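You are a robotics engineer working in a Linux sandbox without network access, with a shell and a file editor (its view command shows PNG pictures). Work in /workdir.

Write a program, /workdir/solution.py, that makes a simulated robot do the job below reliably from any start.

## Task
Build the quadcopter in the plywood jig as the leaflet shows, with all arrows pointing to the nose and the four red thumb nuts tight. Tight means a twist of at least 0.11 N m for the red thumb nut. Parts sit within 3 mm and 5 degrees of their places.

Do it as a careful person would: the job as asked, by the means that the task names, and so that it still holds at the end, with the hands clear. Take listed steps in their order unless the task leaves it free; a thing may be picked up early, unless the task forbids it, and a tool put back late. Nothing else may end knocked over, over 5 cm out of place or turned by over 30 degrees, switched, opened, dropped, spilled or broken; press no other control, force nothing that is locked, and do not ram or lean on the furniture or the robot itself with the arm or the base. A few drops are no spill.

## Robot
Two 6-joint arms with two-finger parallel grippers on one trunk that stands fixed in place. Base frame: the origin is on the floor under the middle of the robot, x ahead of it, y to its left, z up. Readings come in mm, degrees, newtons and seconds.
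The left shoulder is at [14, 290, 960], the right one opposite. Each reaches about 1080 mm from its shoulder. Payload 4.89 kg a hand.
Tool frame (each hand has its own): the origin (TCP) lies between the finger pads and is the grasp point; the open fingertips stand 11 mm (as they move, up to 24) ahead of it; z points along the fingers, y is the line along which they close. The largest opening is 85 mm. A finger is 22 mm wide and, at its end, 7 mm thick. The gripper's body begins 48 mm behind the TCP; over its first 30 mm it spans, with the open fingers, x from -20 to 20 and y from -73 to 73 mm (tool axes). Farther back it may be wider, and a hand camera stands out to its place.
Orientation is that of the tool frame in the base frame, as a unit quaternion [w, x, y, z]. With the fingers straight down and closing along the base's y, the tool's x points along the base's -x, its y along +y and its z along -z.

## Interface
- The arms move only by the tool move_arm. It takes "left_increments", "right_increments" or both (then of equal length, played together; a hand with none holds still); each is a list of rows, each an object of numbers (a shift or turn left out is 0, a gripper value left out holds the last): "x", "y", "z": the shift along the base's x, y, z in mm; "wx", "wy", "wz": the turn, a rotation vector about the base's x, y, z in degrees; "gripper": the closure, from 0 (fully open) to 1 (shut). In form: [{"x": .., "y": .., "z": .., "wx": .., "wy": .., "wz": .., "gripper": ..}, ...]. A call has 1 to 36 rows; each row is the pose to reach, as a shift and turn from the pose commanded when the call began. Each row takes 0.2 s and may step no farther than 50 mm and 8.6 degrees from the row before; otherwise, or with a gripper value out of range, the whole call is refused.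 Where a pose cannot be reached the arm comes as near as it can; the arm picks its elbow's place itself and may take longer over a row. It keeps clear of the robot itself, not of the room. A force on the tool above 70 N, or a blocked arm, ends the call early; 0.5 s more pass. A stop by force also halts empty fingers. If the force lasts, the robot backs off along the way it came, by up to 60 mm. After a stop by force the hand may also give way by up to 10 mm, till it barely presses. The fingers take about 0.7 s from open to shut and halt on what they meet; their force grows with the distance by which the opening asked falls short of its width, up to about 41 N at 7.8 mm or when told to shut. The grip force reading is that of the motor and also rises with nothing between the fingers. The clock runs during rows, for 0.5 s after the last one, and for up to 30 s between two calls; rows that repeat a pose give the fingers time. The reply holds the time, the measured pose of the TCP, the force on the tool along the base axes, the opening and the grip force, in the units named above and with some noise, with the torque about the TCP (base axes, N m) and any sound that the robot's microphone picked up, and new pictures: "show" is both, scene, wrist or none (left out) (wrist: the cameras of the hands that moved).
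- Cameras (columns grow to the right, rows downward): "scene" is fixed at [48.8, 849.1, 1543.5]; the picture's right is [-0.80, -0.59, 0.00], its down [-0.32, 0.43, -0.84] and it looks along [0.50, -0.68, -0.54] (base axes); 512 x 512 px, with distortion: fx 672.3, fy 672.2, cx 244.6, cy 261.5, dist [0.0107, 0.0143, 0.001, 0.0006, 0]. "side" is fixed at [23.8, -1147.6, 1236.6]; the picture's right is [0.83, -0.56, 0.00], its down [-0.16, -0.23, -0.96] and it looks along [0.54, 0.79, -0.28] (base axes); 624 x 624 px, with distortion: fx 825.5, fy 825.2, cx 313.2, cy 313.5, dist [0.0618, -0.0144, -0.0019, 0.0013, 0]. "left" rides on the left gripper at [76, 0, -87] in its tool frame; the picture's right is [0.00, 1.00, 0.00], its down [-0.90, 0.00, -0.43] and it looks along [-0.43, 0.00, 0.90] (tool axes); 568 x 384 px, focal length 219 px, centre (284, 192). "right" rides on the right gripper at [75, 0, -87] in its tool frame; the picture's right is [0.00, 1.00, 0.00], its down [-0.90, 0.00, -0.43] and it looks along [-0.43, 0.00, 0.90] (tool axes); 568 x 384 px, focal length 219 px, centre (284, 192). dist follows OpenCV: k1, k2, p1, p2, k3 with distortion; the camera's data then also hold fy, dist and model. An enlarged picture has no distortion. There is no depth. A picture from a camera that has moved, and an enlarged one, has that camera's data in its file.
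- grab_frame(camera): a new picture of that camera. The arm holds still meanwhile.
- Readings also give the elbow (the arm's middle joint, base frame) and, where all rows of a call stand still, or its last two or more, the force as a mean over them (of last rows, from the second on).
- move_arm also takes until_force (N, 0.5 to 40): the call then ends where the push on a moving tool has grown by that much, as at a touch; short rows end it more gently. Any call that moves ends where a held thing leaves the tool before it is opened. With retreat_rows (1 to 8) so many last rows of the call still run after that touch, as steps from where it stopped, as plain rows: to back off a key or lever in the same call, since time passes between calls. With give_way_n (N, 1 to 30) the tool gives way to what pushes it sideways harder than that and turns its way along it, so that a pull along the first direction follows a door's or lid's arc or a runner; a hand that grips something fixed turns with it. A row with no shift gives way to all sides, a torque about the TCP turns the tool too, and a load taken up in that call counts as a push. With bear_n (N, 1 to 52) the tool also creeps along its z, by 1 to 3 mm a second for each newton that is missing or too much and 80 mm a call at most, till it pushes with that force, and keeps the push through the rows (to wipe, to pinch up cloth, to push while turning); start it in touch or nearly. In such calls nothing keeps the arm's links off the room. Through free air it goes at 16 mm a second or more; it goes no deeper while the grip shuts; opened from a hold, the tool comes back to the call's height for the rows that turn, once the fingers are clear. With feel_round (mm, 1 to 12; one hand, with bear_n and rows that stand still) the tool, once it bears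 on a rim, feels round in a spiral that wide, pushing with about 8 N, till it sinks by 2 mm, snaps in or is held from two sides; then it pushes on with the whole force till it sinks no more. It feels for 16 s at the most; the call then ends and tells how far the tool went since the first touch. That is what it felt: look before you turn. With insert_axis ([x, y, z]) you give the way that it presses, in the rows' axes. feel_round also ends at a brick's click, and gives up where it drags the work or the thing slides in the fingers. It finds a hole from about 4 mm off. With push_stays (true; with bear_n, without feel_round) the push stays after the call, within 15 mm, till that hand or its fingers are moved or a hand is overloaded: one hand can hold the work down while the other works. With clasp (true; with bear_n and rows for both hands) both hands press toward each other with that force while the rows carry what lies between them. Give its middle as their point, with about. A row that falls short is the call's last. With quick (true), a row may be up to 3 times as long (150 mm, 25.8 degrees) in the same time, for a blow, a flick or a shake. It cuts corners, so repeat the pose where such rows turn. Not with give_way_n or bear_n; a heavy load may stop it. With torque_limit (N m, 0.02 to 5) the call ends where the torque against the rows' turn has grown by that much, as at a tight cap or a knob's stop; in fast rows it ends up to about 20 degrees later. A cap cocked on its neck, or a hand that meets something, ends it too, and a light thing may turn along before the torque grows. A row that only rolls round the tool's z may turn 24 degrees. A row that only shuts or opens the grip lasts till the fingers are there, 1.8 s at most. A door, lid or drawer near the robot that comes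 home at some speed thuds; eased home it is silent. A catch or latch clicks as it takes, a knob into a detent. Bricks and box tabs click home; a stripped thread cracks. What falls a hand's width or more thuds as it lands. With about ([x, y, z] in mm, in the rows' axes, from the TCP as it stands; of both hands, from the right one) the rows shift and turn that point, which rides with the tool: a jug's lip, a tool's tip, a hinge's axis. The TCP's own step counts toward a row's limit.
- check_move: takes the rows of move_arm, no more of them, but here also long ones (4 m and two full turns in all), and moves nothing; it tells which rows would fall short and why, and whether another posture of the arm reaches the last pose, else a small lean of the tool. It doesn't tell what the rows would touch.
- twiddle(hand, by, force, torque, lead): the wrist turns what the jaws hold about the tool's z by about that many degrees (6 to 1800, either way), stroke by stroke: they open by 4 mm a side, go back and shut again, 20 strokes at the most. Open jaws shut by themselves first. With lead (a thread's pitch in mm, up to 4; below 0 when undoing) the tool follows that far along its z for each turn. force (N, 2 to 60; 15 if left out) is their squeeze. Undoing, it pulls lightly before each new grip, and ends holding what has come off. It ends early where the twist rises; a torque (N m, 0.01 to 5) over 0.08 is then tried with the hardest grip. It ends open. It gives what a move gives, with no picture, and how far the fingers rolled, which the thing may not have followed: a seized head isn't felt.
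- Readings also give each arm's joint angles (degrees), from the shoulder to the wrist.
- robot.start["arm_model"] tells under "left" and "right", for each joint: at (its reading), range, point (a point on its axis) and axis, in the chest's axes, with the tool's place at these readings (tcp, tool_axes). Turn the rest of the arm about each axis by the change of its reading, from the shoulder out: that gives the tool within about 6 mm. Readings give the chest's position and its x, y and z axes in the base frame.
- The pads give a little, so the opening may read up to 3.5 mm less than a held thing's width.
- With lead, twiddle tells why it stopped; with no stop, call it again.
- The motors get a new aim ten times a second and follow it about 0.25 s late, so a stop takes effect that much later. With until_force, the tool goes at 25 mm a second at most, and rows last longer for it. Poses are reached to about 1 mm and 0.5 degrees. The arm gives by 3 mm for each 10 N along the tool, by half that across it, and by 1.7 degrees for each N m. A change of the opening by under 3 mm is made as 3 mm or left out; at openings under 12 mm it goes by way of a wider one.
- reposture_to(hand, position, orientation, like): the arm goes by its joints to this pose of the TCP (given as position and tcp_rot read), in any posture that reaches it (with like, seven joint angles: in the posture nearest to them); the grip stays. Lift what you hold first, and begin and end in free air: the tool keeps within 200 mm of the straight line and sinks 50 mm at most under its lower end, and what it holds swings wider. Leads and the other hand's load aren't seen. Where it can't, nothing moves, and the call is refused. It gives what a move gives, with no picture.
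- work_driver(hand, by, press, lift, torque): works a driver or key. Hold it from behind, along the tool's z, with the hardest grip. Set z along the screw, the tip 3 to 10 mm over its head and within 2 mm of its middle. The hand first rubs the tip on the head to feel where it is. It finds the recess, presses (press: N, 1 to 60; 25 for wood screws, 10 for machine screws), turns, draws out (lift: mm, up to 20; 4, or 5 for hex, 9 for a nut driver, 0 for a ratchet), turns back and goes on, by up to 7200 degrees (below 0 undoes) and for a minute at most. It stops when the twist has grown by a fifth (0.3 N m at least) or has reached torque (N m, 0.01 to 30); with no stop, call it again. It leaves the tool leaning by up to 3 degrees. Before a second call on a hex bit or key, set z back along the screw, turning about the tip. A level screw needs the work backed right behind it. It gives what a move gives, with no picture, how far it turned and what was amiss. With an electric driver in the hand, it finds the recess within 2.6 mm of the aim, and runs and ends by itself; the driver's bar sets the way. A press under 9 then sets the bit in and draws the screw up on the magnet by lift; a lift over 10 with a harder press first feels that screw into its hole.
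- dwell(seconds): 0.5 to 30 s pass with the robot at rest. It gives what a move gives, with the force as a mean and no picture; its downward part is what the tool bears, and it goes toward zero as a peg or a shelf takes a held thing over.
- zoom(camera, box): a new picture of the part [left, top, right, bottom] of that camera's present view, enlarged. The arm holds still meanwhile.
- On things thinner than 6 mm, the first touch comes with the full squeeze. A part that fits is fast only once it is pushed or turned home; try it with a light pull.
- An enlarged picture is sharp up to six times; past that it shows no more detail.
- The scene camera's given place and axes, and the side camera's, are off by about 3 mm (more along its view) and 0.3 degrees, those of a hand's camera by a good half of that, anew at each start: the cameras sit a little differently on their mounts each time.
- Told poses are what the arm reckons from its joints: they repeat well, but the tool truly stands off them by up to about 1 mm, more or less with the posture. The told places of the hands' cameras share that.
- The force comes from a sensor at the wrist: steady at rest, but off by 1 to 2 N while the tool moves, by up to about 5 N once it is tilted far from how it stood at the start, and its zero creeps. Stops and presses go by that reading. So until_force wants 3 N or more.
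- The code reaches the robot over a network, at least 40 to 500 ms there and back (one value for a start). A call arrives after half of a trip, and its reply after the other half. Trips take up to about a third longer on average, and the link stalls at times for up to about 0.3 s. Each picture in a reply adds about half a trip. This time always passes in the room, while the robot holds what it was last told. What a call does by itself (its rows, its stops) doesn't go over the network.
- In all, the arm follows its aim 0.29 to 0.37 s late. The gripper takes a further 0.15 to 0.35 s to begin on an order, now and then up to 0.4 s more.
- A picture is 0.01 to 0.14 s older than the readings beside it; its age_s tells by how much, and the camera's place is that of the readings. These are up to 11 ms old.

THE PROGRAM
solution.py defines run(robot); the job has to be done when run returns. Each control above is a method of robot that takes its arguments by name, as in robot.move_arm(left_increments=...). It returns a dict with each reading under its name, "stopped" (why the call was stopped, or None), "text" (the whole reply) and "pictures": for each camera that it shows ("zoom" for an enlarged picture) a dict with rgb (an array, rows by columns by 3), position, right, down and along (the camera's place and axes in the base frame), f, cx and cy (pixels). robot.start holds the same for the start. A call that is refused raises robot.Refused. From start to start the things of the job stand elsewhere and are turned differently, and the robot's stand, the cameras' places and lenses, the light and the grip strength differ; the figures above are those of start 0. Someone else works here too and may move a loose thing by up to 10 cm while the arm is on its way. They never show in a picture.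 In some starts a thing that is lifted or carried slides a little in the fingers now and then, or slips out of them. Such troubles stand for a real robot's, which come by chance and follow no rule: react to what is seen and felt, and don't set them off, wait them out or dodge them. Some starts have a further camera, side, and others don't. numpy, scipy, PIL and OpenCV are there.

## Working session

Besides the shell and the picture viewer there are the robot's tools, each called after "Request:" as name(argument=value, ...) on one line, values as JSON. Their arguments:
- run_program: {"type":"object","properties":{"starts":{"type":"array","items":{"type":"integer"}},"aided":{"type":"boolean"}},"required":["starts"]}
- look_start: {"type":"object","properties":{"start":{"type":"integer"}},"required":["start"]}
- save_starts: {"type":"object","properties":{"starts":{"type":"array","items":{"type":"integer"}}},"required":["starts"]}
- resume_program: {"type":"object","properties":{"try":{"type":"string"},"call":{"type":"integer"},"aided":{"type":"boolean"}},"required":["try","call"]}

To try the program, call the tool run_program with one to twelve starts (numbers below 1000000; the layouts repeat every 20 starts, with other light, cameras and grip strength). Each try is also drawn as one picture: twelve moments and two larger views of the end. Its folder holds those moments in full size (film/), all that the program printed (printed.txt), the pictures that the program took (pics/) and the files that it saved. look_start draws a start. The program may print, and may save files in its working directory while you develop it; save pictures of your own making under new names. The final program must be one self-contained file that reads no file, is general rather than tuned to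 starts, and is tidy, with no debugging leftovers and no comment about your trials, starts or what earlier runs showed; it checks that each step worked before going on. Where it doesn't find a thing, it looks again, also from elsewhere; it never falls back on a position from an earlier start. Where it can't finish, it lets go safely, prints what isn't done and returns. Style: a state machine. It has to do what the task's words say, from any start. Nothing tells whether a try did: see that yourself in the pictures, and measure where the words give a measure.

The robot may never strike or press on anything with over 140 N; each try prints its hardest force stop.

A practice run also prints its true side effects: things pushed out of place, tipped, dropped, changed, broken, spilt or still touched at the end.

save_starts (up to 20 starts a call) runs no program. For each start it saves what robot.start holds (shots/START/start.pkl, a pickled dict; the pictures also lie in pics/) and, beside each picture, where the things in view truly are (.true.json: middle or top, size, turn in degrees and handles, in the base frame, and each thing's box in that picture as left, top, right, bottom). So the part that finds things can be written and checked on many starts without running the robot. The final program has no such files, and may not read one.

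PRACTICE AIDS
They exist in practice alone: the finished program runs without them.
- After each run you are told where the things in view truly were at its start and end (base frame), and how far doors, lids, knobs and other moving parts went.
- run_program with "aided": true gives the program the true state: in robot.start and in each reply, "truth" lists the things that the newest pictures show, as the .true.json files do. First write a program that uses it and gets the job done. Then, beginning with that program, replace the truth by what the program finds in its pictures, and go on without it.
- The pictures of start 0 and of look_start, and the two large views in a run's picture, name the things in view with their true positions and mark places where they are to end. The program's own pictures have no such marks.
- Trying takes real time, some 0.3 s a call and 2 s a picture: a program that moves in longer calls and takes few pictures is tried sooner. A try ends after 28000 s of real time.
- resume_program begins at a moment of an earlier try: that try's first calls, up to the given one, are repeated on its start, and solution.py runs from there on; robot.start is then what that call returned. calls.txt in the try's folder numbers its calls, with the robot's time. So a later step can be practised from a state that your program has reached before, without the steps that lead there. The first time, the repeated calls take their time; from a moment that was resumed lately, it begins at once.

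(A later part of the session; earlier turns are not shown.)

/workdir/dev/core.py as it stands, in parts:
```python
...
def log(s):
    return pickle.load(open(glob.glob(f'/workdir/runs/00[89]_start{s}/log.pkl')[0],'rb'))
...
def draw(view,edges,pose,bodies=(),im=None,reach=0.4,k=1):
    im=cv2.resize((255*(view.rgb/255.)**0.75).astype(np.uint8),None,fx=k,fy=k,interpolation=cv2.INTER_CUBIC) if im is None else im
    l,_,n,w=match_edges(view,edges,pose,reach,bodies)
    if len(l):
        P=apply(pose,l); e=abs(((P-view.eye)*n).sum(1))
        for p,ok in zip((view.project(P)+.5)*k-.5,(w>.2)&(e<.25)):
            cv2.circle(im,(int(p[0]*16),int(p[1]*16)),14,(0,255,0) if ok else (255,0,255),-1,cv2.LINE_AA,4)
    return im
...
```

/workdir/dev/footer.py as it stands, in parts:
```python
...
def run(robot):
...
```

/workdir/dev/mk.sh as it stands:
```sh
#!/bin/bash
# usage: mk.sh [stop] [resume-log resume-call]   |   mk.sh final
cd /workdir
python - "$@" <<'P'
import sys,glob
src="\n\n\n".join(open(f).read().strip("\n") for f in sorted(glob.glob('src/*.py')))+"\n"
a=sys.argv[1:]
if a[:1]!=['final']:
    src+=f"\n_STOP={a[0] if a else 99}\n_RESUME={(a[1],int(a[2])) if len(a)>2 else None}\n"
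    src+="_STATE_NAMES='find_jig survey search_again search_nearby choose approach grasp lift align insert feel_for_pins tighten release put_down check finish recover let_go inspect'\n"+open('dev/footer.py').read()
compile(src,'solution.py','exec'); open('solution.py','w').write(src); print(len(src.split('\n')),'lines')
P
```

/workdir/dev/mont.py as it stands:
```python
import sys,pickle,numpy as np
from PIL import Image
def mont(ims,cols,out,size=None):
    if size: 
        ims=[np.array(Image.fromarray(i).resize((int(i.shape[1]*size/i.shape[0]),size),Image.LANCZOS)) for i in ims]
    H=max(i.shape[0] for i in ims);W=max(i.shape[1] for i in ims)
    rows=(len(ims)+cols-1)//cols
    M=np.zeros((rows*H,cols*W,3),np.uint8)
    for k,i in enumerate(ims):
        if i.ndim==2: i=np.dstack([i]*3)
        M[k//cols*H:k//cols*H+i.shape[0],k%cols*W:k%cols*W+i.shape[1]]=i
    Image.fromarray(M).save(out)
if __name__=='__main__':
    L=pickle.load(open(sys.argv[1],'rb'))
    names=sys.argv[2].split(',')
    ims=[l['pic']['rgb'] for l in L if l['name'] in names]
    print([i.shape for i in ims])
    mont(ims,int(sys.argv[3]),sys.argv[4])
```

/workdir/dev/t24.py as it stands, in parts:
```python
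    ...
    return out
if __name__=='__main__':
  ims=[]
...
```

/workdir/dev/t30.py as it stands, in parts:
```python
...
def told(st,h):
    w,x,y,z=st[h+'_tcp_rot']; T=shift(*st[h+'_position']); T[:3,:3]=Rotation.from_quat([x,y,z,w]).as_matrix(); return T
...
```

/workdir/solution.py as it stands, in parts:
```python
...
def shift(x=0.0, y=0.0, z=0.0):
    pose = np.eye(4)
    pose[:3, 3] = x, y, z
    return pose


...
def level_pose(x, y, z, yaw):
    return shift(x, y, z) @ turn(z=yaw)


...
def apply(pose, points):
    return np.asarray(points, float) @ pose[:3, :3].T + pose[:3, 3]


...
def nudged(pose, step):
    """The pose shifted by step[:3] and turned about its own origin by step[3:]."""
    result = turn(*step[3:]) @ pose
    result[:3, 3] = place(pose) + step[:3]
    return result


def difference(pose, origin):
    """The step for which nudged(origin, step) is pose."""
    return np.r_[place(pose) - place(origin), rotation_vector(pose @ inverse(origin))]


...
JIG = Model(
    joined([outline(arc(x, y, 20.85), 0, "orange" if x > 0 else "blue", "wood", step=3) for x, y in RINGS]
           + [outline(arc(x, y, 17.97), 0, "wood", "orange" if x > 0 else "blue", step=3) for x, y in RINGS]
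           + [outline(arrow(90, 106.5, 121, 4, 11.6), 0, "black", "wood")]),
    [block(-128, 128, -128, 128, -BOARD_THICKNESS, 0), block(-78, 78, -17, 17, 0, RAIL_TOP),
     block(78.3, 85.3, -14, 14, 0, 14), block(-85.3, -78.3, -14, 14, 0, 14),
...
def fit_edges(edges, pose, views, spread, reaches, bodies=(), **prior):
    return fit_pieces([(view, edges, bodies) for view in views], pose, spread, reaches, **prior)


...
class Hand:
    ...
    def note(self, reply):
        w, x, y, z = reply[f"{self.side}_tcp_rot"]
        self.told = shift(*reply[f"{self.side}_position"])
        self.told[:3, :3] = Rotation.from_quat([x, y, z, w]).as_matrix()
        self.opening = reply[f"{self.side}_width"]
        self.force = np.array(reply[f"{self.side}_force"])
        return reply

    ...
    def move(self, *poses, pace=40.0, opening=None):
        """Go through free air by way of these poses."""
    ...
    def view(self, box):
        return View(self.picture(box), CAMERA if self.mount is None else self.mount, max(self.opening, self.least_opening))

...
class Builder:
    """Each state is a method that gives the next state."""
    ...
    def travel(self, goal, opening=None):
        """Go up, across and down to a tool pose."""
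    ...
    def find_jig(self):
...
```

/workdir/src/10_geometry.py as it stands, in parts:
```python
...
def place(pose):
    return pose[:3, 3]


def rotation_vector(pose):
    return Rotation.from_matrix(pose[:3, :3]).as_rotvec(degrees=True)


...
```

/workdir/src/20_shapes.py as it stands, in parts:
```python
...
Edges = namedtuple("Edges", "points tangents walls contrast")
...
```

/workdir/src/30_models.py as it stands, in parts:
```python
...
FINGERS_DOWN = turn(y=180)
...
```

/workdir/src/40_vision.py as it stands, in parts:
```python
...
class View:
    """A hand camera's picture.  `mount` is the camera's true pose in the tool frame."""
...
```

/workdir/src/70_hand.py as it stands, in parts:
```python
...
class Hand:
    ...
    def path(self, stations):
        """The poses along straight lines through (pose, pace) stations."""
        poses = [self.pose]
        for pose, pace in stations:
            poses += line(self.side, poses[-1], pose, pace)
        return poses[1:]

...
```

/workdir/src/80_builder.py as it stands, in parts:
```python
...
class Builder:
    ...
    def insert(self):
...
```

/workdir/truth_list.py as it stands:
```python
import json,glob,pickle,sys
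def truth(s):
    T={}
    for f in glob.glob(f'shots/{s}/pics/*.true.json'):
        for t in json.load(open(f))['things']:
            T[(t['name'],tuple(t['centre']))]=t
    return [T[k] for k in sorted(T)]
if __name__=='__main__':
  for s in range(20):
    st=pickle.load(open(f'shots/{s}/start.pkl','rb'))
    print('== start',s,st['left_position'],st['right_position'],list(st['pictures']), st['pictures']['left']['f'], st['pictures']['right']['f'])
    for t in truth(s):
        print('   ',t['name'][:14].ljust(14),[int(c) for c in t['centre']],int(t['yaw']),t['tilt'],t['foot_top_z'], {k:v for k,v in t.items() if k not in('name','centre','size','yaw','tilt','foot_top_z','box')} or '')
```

```bash
cd /workdir; cat > dev/lg.py <<'E'
from core import *
def load(run):
    L=pickle.load(open(glob.glob(f'/workdir/runs/{run}*/log.pkl')[0] if not run.endswith('.pkl') else run,'rb')); V=[]
    for d in L['views']:
        v=View.__new__(View); v.__dict__.update(d); v.rgb=cv2.imdecode(d['jpg'],1); v.smooth=cv2.GaussianBlur(v.rgb.astype(np.float32),(0,0),.8); V.append(v)
    L['V']=V; return L
def show(L,n,pose=None):
    f=L['fits'][n]; ims={}
    for i,e,b in f['pieces']: ims[i]=draw(L['V'][i],Edges(*e),f['pose'] if pose is None else pose,b,ims.get(i))
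    for i in ims: cv2.putText(ims[i],f'f{n} v{i}',(3,14),0,.5,(255,255,0),1)
    return list(ims.values())
if __name__=='__main__':
    L=load(sys.argv[1]); ims=[]
    for a in sys.argv[2:]:
        if a[0]=='v':
            im=(255*(L['V'][int(a[1:])].rgb/255.)**.75).astype(np.uint8); cv2.putText(im,a,(3,14),0,.5,(255,255,0),1); ims.append(im)
        else: ims+=show(L,int(a))
    mont(ims,min(3,len(ims)),'/workdir/v/a.png')
E
python dev/lg.py 011_start0 3 5 8 11 13 16 15; head -c 1500 runs/011_start0/calls.txt | tail -c 600; echo; sed -n 60,66p runs/011_start0/calls.txt | cut -c1-300; python - <<'E'
import sys; sys.path.insert(0,'dev')
from lg import *
L=load('011_start0')
for v in L['V'][22:]: print(v.call,place(v.tool),rotation_vector(v.tool@FINGERS_DOWN))
E
```

```text
rm
46 76.9 s move_arm
47 77.0 s zoom
48 83.1 s move_arm
49 84.7 s move_arm
50 84.8 s zoom
51 86.8 s move_arm
52 86.9 s zoom
53 90.0 s move_arm
54 91.8 s move_arm
55 93.8 s move_arm
56 93.9 s zoom
57 102.0 s move_arm
58 110.0 s move_arm
59 114.3 s move_arm
60 114.5 s zoom
61 115.9 s move_arm
62 116.1 s zoom
63 116.3 s zoom
64 123.9 s move_arm
65 127.1 s move_arm
66 128.7 s move_arm
67 128.8 s zoom
68 130.2 s move_arm
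69 130.4 s zoom
70 130.6 s zoom
71 137.6 s move_arm
72 140.5 s move_arm
73 142.1 s move_arm
74 142.2 s zoom
75 143.7 s move_arm
76 143.8 s zoom
77 144.0 s zoom
78 151.2 s move_arm

60 114.5 s zoom
61 115.9 s move_arm
62 116.1 s zoom
63 116.3 s zoom
64 123.9 s move_arm
65 127.1 s move_arm
66 128.7 s move_arm
47 [815.98 -20.7  848.71] [-0.29  0.15 -0.12]
50 [616.75  66.59 851.45] [ -2.19   1.21 171.63]
52 [676.24  56.52 799.51] [ -2.52  -0.97 172.16]
56 [675.08  56.93 808.08] [ -3.2   -1.46 171.64]
60 [726.15 -78.19 862.35] [   0.02    0.62 -134.95]
62 [726.24 -78.02 839.97] [   0.      0.6  -134.95]
63 [726.25 -78.02 840.06] [   0.01    0.59 -134.95]
67 [727.38 -78.72 862.59] [  -0.06    0.17 -134.94]
69 [726.28 -78.93 839.52] [  -0.14    0.81 -134.96]
70 [726.29 -78.93 839.51] [  -0.13    0.81 -134.96]
74 [727.04 -78.45 862.79] [  -0.02    0.59 -134.93]
76 [727.03 -78.45 839.49] [  -0.03    0.6  -134.93]
77 [727.03 -78.44 839.58] [  -0.02    0.6  -134.93]
```

View /workdir/v/a.png

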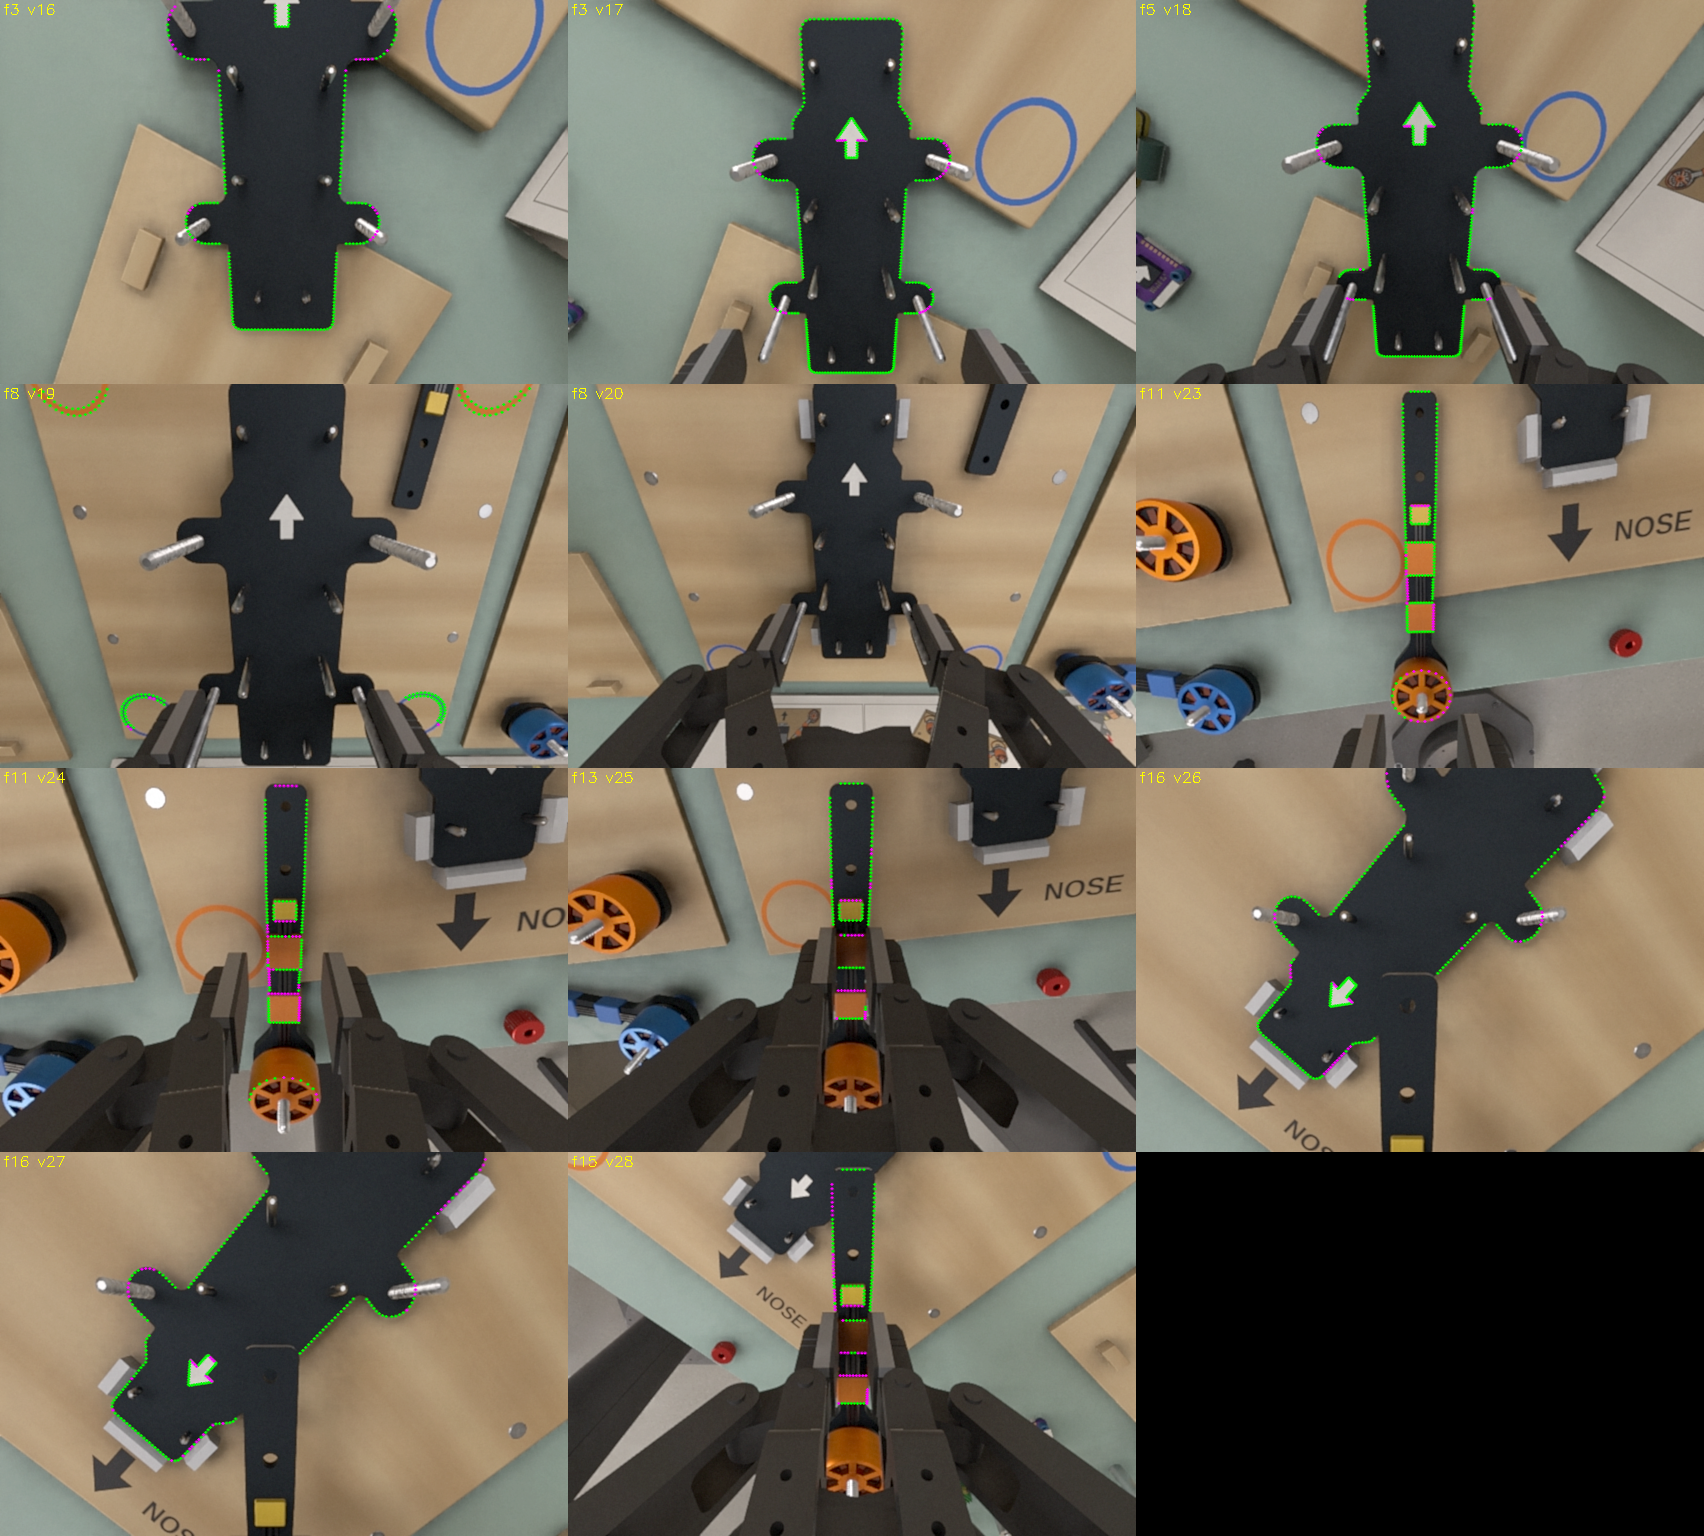

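```bash
cd /workdir; dev/mk.sh final; cat >> solution.py <<'E'

def run(robot):
    np.set_printoptions(precision=2, suppress=True, linewidth=200)
    f=open('debug.txt','w')
    b=Builder(robot); b.find_jig(); h=b.hand; J=b.bench.jig
    P=level_pose(*apply(J,[-10,0,110]),20)@FINGERS_DOWN
    def meas(tag,goal):
        t0=h.told.copy(); v=h.view([100,0,468,249]); o=h.offset.copy()
        h.note(robot.dwell(seconds=1)); t1=h.told.copy()
        v2=h.view([100,0,468,249])
        fit=fit_edges(JIG.edges,J,[v2],(3,3,3,.02,.02,1),(3,2,1,.6,.4))
        print(tag,'err',difference(v2.tool,goal),'settle',difference(t1,t0)[:3],'off',h.offset,'jig',difference(fit.pose,J)[[0,1,2,5]],file=f,flush=True)
    b.travel(P); meas('first',P)
    for d in [(0,0,0),(0,0,0),(.3,0,0),(.6,0,0),(1,0,0),(.7,0,0),(0,0,0),(0,.4,0),(0,1,0),(0,0,0)]:
        G=shift(*d)@P; h.move(G); meas(str(d),G)
    for d in [(0,0,25),(0,0,-25),(40,0,0),(-40,0,0),(0,40,0),(0,-40,0)]:
        G=shift(*d)@P; h.move(G,pace=12); meas('to'+str(d),G); h.move(P,pace=12); meas('  back',P)
    for a in (30,-30):
        G=nudged(P,np.array([0,0,0,0,0,a])); h.move(G); h.move(P); meas('yaw back',P)
    r=robot.check_move(left_increments=[dict(x=100),dict(x=400)]); print(r,file=f)
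E
```

```text
1453 lines
```

Request:
run_program(starts=[1], aided=true)

```text
start 1: the program ran to its end; ended at 144 s after 109 calls; force stops 0; side effects: none; picture: runs/012_start1/film.png
truly, at the start (base frame, mm): stud plate middle [854.0, -52.0, 777.0], turned 162.0 degrees; orange motor arm middle [652.0, 361.0, 767.0], turned -99.0 degrees; orange motor arm middle [792.0, 370.0, 771.0], turned -91.0 degrees; blue motor arm middle [743.0, 380.0, 771.0], turned -92.0 degrees; blue motor arm middle [873.0, 374.0, 771.0], turned -95.0 degrees; battery deck middle [863.0, -203.0, 756.0], turned -90.0 degrees; speed controller middle [691.0, -54.0, 745.0], turned -123.0 degrees; flight controller middle [726.0, -138.0, 745.0], turned -90.0 degrees; camera pod middle [617.0, -165.0, 752.0], turned -90.0 degrees; video transmitter middle [829.0, -290.0, 756.0], turned -97.0 degrees; frame spacer middle [616.0, 211.0, 755.0], turned -14.0 degrees; frame spacer middle [614.0, 103.0, 755.0], turned 128.0 degrees; frame spacer middle [725.0, -263.0, 755.0], turned -166.0 degrees; frame spacer middle [644.0, 67.0, 755.0], turned 115.0 degrees; red thumb nut middle [605.0, -16.0, 746.0], turned -101.0 degrees; red thumb nut middle [606.0, -117.0, 746.0], turned -172.0 degrees
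truly, at the end (base frame, mm): stud plate middle [854.0, -52.0, 777.0], turned 162.0 degrees; orange motor arm middle [652.0, 361.0, 767.0], turned -99.0 degrees; orange motor arm middle [792.0, 370.0, 771.0], turned -91.0 degrees; blue motor arm middle [743.0, 380.0, 771.0], turned -92.0 degrees; blue motor arm middle [873.0, 374.0, 771.0], turned -95.0 degrees; battery deck middle [863.0, -203.0, 756.0], turned -90.0 degrees; speed controller middle [691.0, -54.0, 745.0], turned -123.0 degrees; flight controller middle [726.0, -138.0, 745.0], turned -90.0 degrees; camera pod middle [617.0, -165.0, 752.0], turned -90.0 degrees; video transmitter middle [829.0, -290.0, 756.0], turned -97.0 degrees; frame spacer middle [616.0, 211.0, 755.0], turned -14.0 degrees; frame spacer middle [614.0, 103.0, 755.0], turned 128.0 degrees; frame spacer middle [725.0, -263.0, 755.0], turned -166.0 degrees; frame spacer middle [644.0, 67.0, 755.0], turned 115.0 degrees; red thumb nut middle [605.0, -16.0, 746.0], turned -101.0 degrees; red thumb nut middle [606.0, -117.0, 746.0], turned -172.0 degrees
```

```bash
cd /workdir; cat runs/012_start1/debug.txt | cut -c1-700
```

```text
first err [ 0.02  0.26  0.14 -0.12 -0.03 -0.15] settle [-0.1  0.   0.1] off [ 0.29 -0.62  0.58 -0.   -0.01 -0.08] jig [-0.24 -0.12  0.06  0.02]
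(0, 0, 0) err [-0.09  0.35  0.15 -0.13 -0.04  0.34] settle [0.  0.1 0. ] off [ 0.19 -0.53  0.59 -0.02 -0.02 -0.05] jig [-0.33 -0.06  0.06  0.03]
(0, 0, 0) err [ 0.13  0.4  -0.17 -0.15 -0.04 -0.16] settle [0. 0. 0.] off [ 0.4  -0.37  0.18 -0.04 -0.02 -0.08] jig [-0.13 -0.04 -0.28  0.02]
(0.3, 0, 0) err [-0.18 -1.05 -0.16 -0.13 -0.03 -0.14] settle [0. 0. 0.] off [ 0.39 -0.53  0.28 -0.02 -0.01  0.05] jig [-0.08 -0.04 -0.35  0.04]
(0.6, 0, 0) err [ 0.11 -0.38  0.22  0.24  0.28  0.35] settle [0. 0. 0.] off [ 0.19 -0.46  0.76  0.05  0.02  0.07] jig [-0.24  0.01  0.04  0.03]
(1, 0, 0) err [-0.14  0.71  0.06 -0.13 -0.05 -0.18] settle [0. 0. 0.] off [ 0.34 -0.57  0.31 -0.02 -0.03  0.01] jig [-0.26 -0.07 -0.1   0.01]
(0.7, 0, 0) err [ 0.16  0.71  0.06 -0.13 -0.05 -0.18] settle [0. 0. 0.] off [ 0.34 -0.57  0.31 -0.02 -0.03  0.01] jig [-0.25 -0.08 -0.1   0.01]
(0, 0, 0) err [-0.53 -0.76  0.42  0.47 -0.12  0.25] settle [0.  0.  0.1] off [ 0.44 -0.53  0.36 -0.   -0.09 -0.03] jig [-0.11 -0.14  0.08  0.02]
(0, 0.4, 0) err [ 0.33 -0.25 -0.65 -0.25 -0.08 -0.24] settle [0.1 0.1 0. ] off [ 0.41 -0.32  0.39 -0.02 -0.04 -0.05] jig [-0.01 -0.04 -0.01  0.03]
(0, 1, 0) err [0.45 0.67 0.42 0.02 0.12 0.17] settle [-0.1  0.1 -0.1] off [ 0.42 -0.2   0.37 -0.07 -0.02  0.  ] jig [-0.23  0.09 -0.16  0.03]
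(0, 0, 0) err [-0.19 -0.51 -0.7   0.02  0.14  0.18] settle [0. 0. 0.] off [ 0.39 -0.39  0.34 -0.07  0.    0.01] jig [-0.07  0.   -0.3   0.03]
to(0, 0, 25) err [ 0.33  0.18  0.6   0.03  0.14 -0.32] settle [ 0.   0.  -0.1] off [-0.09 -0.69  0.54 -0.06  0.01 -0.02] jig [-0.23 -0.03  0.08  0.03]
  back err [-0.41 -0.35  0.07  0.02 -0.41  0.08] settle [0.  0.  0.1] off [ 0.37 -0.43  0.22 -0.04 -0.07  0.04] jig [-0.14 -0.05 -0.18  0.01]
to(0, 0, -25) err [0.44 0.29 0.04 0.04 0.27 0.09] settle [0. 0. 0.] off [ 0.22 -0.28  0.38 -0.02 -0.08  0.05] jig [-0.04 -0.1  -0.19  0.01]
  back err [-0.28  0.13 -0.26 -0.33 -0.11  0.09] settle [0. 0. 0.] off [ 0.2  -0.45  0.58 -0.13  0.05 -0.06] jig [-0.26 -0.01 -0.03  0.02]
to(40, 0, 0) err [ 0.27 -0.08 -0.21  0.01  0.13  0.07] settle [0.  0.  0.1] off [ 0.64 -0.65  0.34 -0.07 -0.11  0.03] jig [ 0.12 -0.11 -0.36  0.02]
  back err [-0.49 -0.14  0.09  0.35 -0.22  0.08] settle [0. 0. 0.] off [ 0.38 -0.62  0.04 -0.02 -0.06  0.04] jig [-0.13 -0.01 -0.23  0.02]
to(-40, 0, 0) err [ 0.54 -0.06 -0.13  0.01  0.16 -0.41] settle [ 0.   0.1 -0.1] off [ 0.42 -0.34  0.31 -0.07 -0.09  0.01] jig [-0.29  0.06 -0.24  0.01]
  back err [-0.07 -0.01  0.21 -0.35 -0.17  0.07] settle [ 0.  -0.1  0.1] off [ 0.31 -0.58  0.26 -0.03  0.    0.04] jig [-0.04 -0.24 -0.07  0.  ]
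to(0, 40, 0) err [ 0.05 -0.14  0.14  0.05  0.2   0.13] settle [ 0.  -0.1 -0.1] off [ 0.42 -0.62  0.28 -0.02 -0.05  0.09] jig [-0.28 -0.13 -0.13  0.02]
  back err [-0.21  0.51  0.21  0.39 -0.15  0.08] settle [0.  0.1 0.1] off [ 0.26 -0.37  0.35  0.03 -0.09 -0.07] jig [-0.08  0.03 -0.02  0.02]
to(0, -40, 0) err [ 0.36 -0.32  0.1  -0.3  -0.06  0.08] settle [0.  0.2 0.1] off [ 0.33 -0.6   0.44  0.04 -0.   -0.07] jig [ 0.04 -0.13  0.02  0.  ]
  back err [-0.78  0.26 -0.33  0.04  0.25 -0.43] settle [-0.1 -0.1 -0.2] off [ 0.39 -0.21  0.42 -0.03 -0.   -0.01] jig [-0.19  0.06 -0.18  0.03]
yaw back err [-0.09 -0.49 -0.32 -0.08 -0.13 -0.24] settle [0.1 0.  0. ] off [ 0.48 -0.66  0.53  0.01  0.   -0.05] jig [ 0.02 -0.3  -0.06  0.02]
yaw back err [-0.02  0.19  0.08  0.09  0.1  -0.05] settle [0. 0. 0.] off [ 0.15 -0.58  0.32 -0.01 -0.04 -0.09] jig [-0.12 -0.23 -0.24  0.03]
{'stopped': None, 'text': 'left hand would fall short: row 2 (row 2: joint 3 at its end (1 is at the shoulder); short by 268.0 mm and 0.0 degrees; no clear posture reaches the last pose from here)', 'left hand would fall short': 'row 2 (row 2: joint 3 at its end (1 is at the shoulder); short by 268.0 mm and 0.0 degrees; no clear posture reaches the last pose from here)', 'truth': [{'name': 'stud plate', 'centre': [854.0, -52.0, 777.0], 'size': [80.0, 156.0, 49.0], 'yaw': 162.0, 'tilt': 8, 'foot_top_z': [745.0, 809.0]}, {'name': 'orange motor arm', 'centre': [652.0, 361.0, 767.0], 'size': [153.0, 34.0, 51.0], 'yaw': -99.0, 'tilt': 5, 'foot_top_z': [735.0, 799.0]}, {'name': 'orange motor arm',
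```

```bash
cd /workdir; dev/mk.sh final; cat >> solution.py <<'E'

def run(robot):
    np.set_printoptions(precision=2, suppress=True, linewidth=200)
    f=open('debug.txt','w')
    b=Builder(robot); h=b.hand
    P=level_pose(780,130,880,20)@FINGERS_DOWN
    h.move(P); P=h.told.copy(); c=np.zeros(6)
    names=("x","y","z","wx","wy","wz")
    for k,st,n in ((1,.25,8),(0,.25,8),(2,.25,8),(5,.12,8),(4,.12,8)):
        for sg in (1,-1):
            for i in range(n):
                c[k]+=sg*st
                r=h.note(robot.move_arm(left_increments=[{names[k]:sg*st}]))
                print(names[k],round(c[k],2),difference(h.told,P),r['left_joint angles'],file=f,flush=True)
E
```

```text
1453 lines
```

Request:
run_program(starts=[1], aided=true)

```text
start 1: the program ran to its end; ended at 104 s after 81 calls; force stops 0; side effects: none; picture: runs/013_start1/film.png
truly, at the start (base frame, mm): stud plate middle [854.0, -52.0, 777.0], turned 162.0 degrees; orange motor arm middle [652.0, 361.0, 767.0], turned -99.0 degrees; orange motor arm middle [792.0, 370.0, 771.0], turned -91.0 degrees; blue motor arm middle [743.0, 380.0, 771.0], turned -92.0 degrees; blue motor arm middle [873.0, 374.0, 771.0], turned -95.0 degrees; battery deck middle [863.0, -203.0, 756.0], turned -90.0 degrees; speed controller middle [691.0, -54.0, 745.0], turned -123.0 degrees; flight controller middle [726.0, -138.0, 745.0], turned -90.0 degrees; camera pod middle [617.0, -165.0, 752.0], turned -90.0 degrees; video transmitter middle [829.0, -290.0, 756.0], turned -97.0 degrees; frame spacer middle [616.0, 211.0, 755.0], turned -14.0 degrees; frame spacer middle [614.0, 103.0, 755.0], turned 128.0 degrees; frame spacer middle [725.0, -263.0, 755.0], turned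 -166.0 degrees; frame spacer middle [644.0, 67.0, 755.0], turned 115.0 degrees; red thumb nut middle [605.0, -16.0, 746.0], turned -101.0 degrees; red thumb nut middle [606.0, -117.0, 746.0], turned -172.0 degrees
truly, at the end (base frame, mm): stud plate middle [854.0, -52.0, 777.0], turned 162.0 degrees; orange motor arm middle [652.0, 361.0, 767.0], turned -99.0 degrees; orange motor arm middle [792.0, 370.0, 771.0], turned -91.0 degrees; blue motor arm middle [743.0, 380.0, 771.0], turned -92.0 degrees; blue motor arm middle [873.0, 374.0, 771.0], turned -95.0 degrees; battery deck middle [863.0, -203.0, 756.0], turned -90.0 degrees; speed controller middle [691.0, -54.0, 745.0], turned -123.0 degrees; flight controller middle [726.0, -138.0, 745.0], turned -90.0 degrees; camera pod middle [617.0, -165.0, 752.0], turned -90.0 degrees; video transmitter middle [829.0, -290.0, 756.0], turned -97.0 degrees; frame spacer middle [616.0, 211.0, 755.0], turned -14.0 degrees; frame spacer middle [614.0, 103.0, 755.0], turned 128.0 degrees; frame spacer middle [725.0, -263.0, 755.0], turned -166.0 degrees; frame spacer middle [644.0, 67.0, 755.0], turned 115.0 degrees; red thumb nut middle [605.0, -16.0, 746.0], turned -101.0 degrees; red thumb nut middle [606.0, -117.0, 746.0], turned -172.0 degrees
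```

```bash
cd /workdir; cat runs/013_start1/debug.txt | cut -c1-200
```

```text
y 0.25 [ 0.  -0.3  0.1 -0.  -0.  -0. ] [12.0, 44.7, 0.0, 66.3, 110.8, 89.9, 31.7]
y 0.5 [ 0.  -0.3  0.1 -0.  -0.  -0. ] [12.0, 44.7, 0.0, 66.3, 110.8, 89.9, 31.7]
y 0.75 [ 0.8   0.4  -0.1  -0.   -0.   -0.11] [11.9, 44.7, 0.0, 66.2, 110.8, 89.9, 31.6]
y 1.0 [ 0.9   0.4  -0.1  -0.   -0.   -0.11] [11.9, 44.7, 0.0, 66.2, 110.8, 89.9, 31.6]
y 1.25 [ 0.    1.2   0.4  -0.11 -0.02 -0.11] [11.9, 44.6, 0.0, 66.4, 110.9, 89.9, 31.6]
y 1.5 [ 0.    1.2   0.3  -0.   -0.   -0.11] [11.9, 44.6, 0.0, 66.4, 110.9, 89.9, 31.6]
y 1.75 [ 0.    1.2   0.3  -0.   -0.   -0.11] [11.9, 44.6, 0.0, 66.4, 110.9, 89.9, 31.6]
y 2.0 [ 0.    1.2   0.3  -0.   -0.   -0.11] [11.9, 44.6, 0.0, 66.4, 110.9, 89.9, 31.6]
y 1.75 [ 0.    1.2   0.3  -0.   -0.   -0.11] [11.9, 44.6, 0.0, 66.4, 110.9, 89.9, 31.6]
y 1.5 [ 0.    1.2   0.3  -0.   -0.   -0.11] [11.9, 44.6, 0.0, 66.4, 110.9, 89.9, 31.6]
y 1.25 [ 0.    1.2   0.3  -0.   -0.   -0.11] [11.9, 44.6, 0.0, 66.4, 110.9, 89.9, 31.6]
y 1.0 [ 0.    1.2   0.3  -0.   -0.   -0.11] [11.9, 44.6, 0.0, 66.4, 110.9, 89.9, 31.6]
y 0.75 [ 0.    1.2   0.3  -0.   -0.   -0.11] [11.9, 44.6, 0.0, 66.4, 110.9, 89.9, 31.6]
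y 0.5 [ 0.1  -0.1   0.   -0.   -0.   -0.11] [12.0, 44.7, 0.0, 66.3, 110.8, 89.9, 31.7]
y 0.25 [ 0.1  -0.1   0.   -0.   -0.   -0.11] [12.0, 44.7, 0.0, 66.3, 110.8, 89.9, 31.7]
y 0.0 [ 0.1  -0.2   0.   -0.   -0.   -0.11] [12.0, 44.7, 0.0, 66.3, 110.8, 89.9, 31.7]
x 0.25 [ 0.1  -0.1   0.   -0.   -0.   -0.11] [12.0, 44.7, 0.0, 66.3, 110.8, 89.9, 31.7]
x 0.5 [ 0.1  -0.1   0.   -0.   -0.   -0.11] [12.0, 44.7, 0.0, 66.3, 110.8, 89.9, 31.7]
x 0.75 [ 0.1  -0.1   0.   -0.   -0.   -0.11] [12.0, 44.7, 0.0, 66.3, 110.8, 89.9, 31.7]
x 1.0 [ 0.8   0.4  -0.2  -0.   -0.   -0.11] [11.9, 44.7, 0.0, 66.2, 110.8, 89.9, 31.6]
x 1.25 [ 1.3  -0.1   0.1  -0.   -0.   -0.11] [11.9, 44.9, 0.0, 65.9, 110.7, 89.9, 31.7]
x 1.5 [ 1.3  -0.1   0.2  -0.   -0.   -0.11] [11.9, 44.8, 0.0, 66.0, 110.7, 89.9, 31.7]
x 1.75 [ 1.3  -0.1   0.1  -0.   -0.   -0.11] [11.9, 44.8, 0.0, 66.0, 110.7, 89.9, 31.7]
x 2.0 [ 1.3  -0.1   0.1  -0.   -0.   -0.11] [11.9, 44.8, 0.0, 66.0, 110.7, 89.9, 31.7]
x 1.75 [ 1.3  -0.1   0.1  -0.   -0.   -0.11] [11.9, 44.8, 0.0, 66.0, 110.7, 89.9, 31.7]
x 1.5 [ 1.3  -0.1   0.1  -0.   -0.   -0.11] [11.9, 44.8, 0.0, 66.0, 110.7, 89.9, 31.7]
x 1.25 [ 1.3  -0.1   0.1  -0.   -0.   -0.11] [11.9, 44.8, 0.0, 66.0, 110.7, 89.9, 31.7]
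x 1.0 [ 1.3  -0.1   0.1  -0.   -0.   -0.11] [11.9, 44.8, 0.0, 66.0, 110.7, 89.9, 31.7]
x 0.75 [ 1.3  -0.1   0.1  -0.   -0.   -0.11] [11.9, 44.8, 0.0, 66.0, 110.7, 89.9, 31.7]
x 0.5 [ 0.   -0.2   0.1  -0.11 -0.02 -0.11] [12.0, 44.6, 0.0, 66.3, 110.8, 89.9, 31.7]
x 0.25 [ 0.   -0.1  -0.1  -0.   -0.   -0.11] [12.0, 44.7, 0.0, 66.3, 110.8, 89.9, 31.7]
x 0.0 [ 0.   -0.1  -0.1  -0.   -0.   -0.11] [12.0, 44.7, 0.0, 66.3, 110.8, 89.9, 31.7]
z 0.25 [ 0.   -0.1  -0.1  -0.   -0.   -0.11] [12.0, 44.7, 0.0, 66.3, 110.8, 89.9, 31.7]
z 0.5 [ 0.   -0.1  -0.1  -0.   -0.   -0.11] [12.0, 44.7, 0.0, 66.3, 110.8, 89.9, 31.7]
z 0.75 [ 0.1  -0.2   1.2  -0.   -0.   -0.11] [12.0, 44.6, 0.0, 66.2, 110.7, 89.9, 31.7]
z 1.0 [ 0.1  -0.2   1.1  -0.   -0.   -0.11] [12.0, 44.6, 0.0, 66.2, 110.7, 89.9, 31.7]
z 1.25 [ 0.1  -0.2   1.1  -0.   -0.   -0.11] [12.0, 44.6, 0.0, 66.2, 110.7, 89.9, 31.7]
z 1.5 [ 0.1  -0.2   1.1  -0.   -0.   -0.11] [12.0, 44.6, 0.0, 66.2, 110.7, 89.9, 31.7]
z 1.75 [ 0.1  -0.2   1.1  -0.   -0.   -0.11] [12.0, 44.6, 0.0, 66.2, 110.7, 89.9, 31.7]
z 2.0 [ 0.   -0.2   2.2  -0.   -0.   -0.11] [12.0, 44.5, 0.0, 66.2, 110.6, 89.9, 31.7]
z 1.75 [ 0.   -0.2   2.1  -0.   -0.   -0.11] [12.0, 44.6, 0.0, 66.2, 110.6, 89.9, 31.7]
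z 1.5 [ 0.   -0.1   1.1  -0.   -0.   -0.11] [12.0, 44.6, 0.0, 66.2, 110.7, 89.9, 31.7]
z 1.25 [ 0.   -0.1   1.1  -0.   -0.   -0.11] [12.0, 44.6, 0.0, 66.2, 110.7, 89.9, 31.7]
z 1.0 [ 0.   -0.1   1.1  -0.   -0.   -0.11] [12.0, 44.6, 0.0, 66.2, 110.7, 89.9, 31.7]
z 0.75 [ 0.   -0.1   1.1  -0.   -0.   -0.11] [12.0, 44.6, 0.0, 66.2, 110.7, 89.9, 31.7]
z 0.5 [ 0.   -0.1   1.1  -0.   -0.   -0.11] [12.0, 44.6, 0.0, 66.2, 110.7, 89.9, 31.7]
z 0.25 [ 0.   -0.2   0.2  -0.   -0.   -0.11] [12.0, 44.7, 0.0, 66.3, 110.8, 89.9, 31.7]
z 0.0 [ 0.   -0.2   0.2  -0.   -0.   -0.11] [12.0, 44.7, 0.0, 66.3, 110.8, 89.9, 31.7]
wz 0.12 [ 0.1  -0.2   0.2   0.    0.    0.36] [12.0, 44.7, 0.0, 66.3, 110.8, 89.9, 32.2]
wz 0.24 [ 0.1  -0.2   0.2   0.    0.    0.36] [12.0, 44.7, 0.0, 66.3, 110.8, 89.9, 32.2]
wz 0.36 [ 0.1  -0.2   0.2   0.    0.    0.36] [12.0, 44.7, 0.0, 66.3, 110.8, 89.9, 32.2]
wz 0.48 [ 0.1  -0.2   0.2   0.    0.    0.36] [12.0, 44.7, 0.0, 66.3, 110.8, 89.9, 32.2]
wz 0.6 [ 0.1  -0.2   0.2   0.    0.    1.04] [12.0, 44.7, 0.0, 66.3, 110.8, 89.9, 32.7]
wz 0.72 [ 0.1  -0.2   0.2   0.    0.    0.92] [12.0, 44.7, 0.0, 66.3, 110.8, 89.9, 32.7]
wz 0.84 [ 0.1  -0.2   0.2   0.    0.    0.92] [12.0, 44.7, 0.0, 66.3, 110.8, 89.9, 32.7]
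wz 0.96 [ 0.1  -0.2   0.2   0.    0.    0.92] [12.0, 44.7, 0.0, 66.3, 110.8, 89.9, 32.7]
wz 0.84 [ 0.1  -0.2   0.3   0.    0.    0.92] [12.0, 44.7, 0.0, 66.3, 110.8, 89.9, 32.7]
wz 0.72 [ 0.1  -0.2   0.2   0.    0.    0.92] [12.0, 44.7, 0.0, 66.3, 110.8, 89.9, 32.7]
wz 0.6 [ 0.1  -0.2   0.2   0.    0.    0.92] [12.0, 44.7, 0.0, 66.3, 110.8, 89.9, 32.7]
wz 0.48 [ 0.1  -0.2   0.2   0.    0.    0.92] [12.0, 44.7, 0.0, 66.3, 110.8, 89.9, 32.7]
wz 0.36 [ 0.1  -0.2   0.2  -0.11 -0.02  0.47] [12.0, 44.7, 0.0, 66.3, 110.8, 89.9, 32.2]
wz 0.24 [ 0.1  -0.2   0.2   0.    0.    0.47] [12.0, 44.7, 0.0, 66.3, 110.8, 89.9, 32.2]
wz 0.12 [ 0.1  -0.2   0.2   0.    0.    0.47] [12.0, 44.7, 0.0, 66.3, 110.8, 89.9, 32.2]
wz 0.0 [ 0.1  -0.2   0.2   0.    0.    0.47] [12.0, 44.7, 0.0, 66.3, 110.8, 89.9, 32.2]
wy 0.12 [ 0.1  -0.2   0.2   0.    0.    0.47] [12.0, 44.7, 0.0, 66.3, 110.8, 89.9, 32.2]
wy 0.24 [ 0.1  -0.2   0.2   0.    0.    0.47] [12.0, 44.7, 0.0, 66.3, 110.8, 89.9, 32.2]
wy 0.36 [ 0.1  -0.2   0.2   0.    0.    0.47] [12.0, 44.7, 0.0, 66.3, 110.8, 89.9, 32.2]
wy 0.48 [ 0.1  -0.2   0.2  -0.11 -0.02  0.47] [12.0, 44.7, 0.0, 66.3, 110.8, 89.9, 32.2]
wy 0.6 [ 0.1  -0.3   0.2   0.3   0.29  0.47] [12.1, 44.9, 0.0, 65.7, 110.1, 90.2, 32.3]
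wy 0.72 [ 0.2  -0.3   0.3  -0.1   0.56  0.36] [11.9, 45.0, 0.0, 65.5, 109.7, 89.8, 32.2]
wy 0.84 [ 0.2  -0.2   0.2  -0.1   0.56  0.36] [11.9, 45.0, 0.0, 65.5, 109.7, 89.7, 32.2]
wy 0.96 [ 0.2  -0.2   0.2  -0.1   0.56  0.36] [11.9, 45.0, 0.0, 65.5, 109.7, 89.7, 32.2]
wy 0.84 [ 0.2  -0.2   0.2  -0.1   0.56  0.36] [11.9, 45.0, 0.0, 65.5, 109.7, 89.7, 32.2]
wy 0.72 [ 0.2  -0.2   0.2   0.02  0.58  0.47] [11.9, 45.0, 0.0, 65.5, 109.7, 89.7, 32.2]
wy 0.6 [ 0.2  -0.2   0.3   0.02  0.58  0.47] [11.9, 45.0, 0.0, 65.5, 109.7, 89.8, 32.2]
wy 0.48 [ 0.2  -0.2   0.2   0.02  0.58  0.47] [11.9, 45.0, 0.0, 65.5, 109.7, 89.7, 32.2]
wy 0.36 [ 0.1  -0.2   0.3   0.3   0.29  0.47] [12.1, 44.9, 0.0, 65.8, 110.1, 90.2, 32.3]
wy 0.24 [ 0.1  -0.2   0.3  -0.09 -0.13  0.34] [12.0, 44.6, 0.0, 66.3, 110.8, 89.9, 32.2]
wy 0.12 [ 0.   -0.2   0.2  -0.09 -0.13  0.34] [12.0, 44.7, 0.0, 66.3, 110.8, 89.9, 32.2]
wy 0.0 [ 0.   -0.1   0.2  -0.09 -0.13  0.34] [12.0, 44.7, 0.0, 66.3, 110.8, 89.9, 32.2]
```

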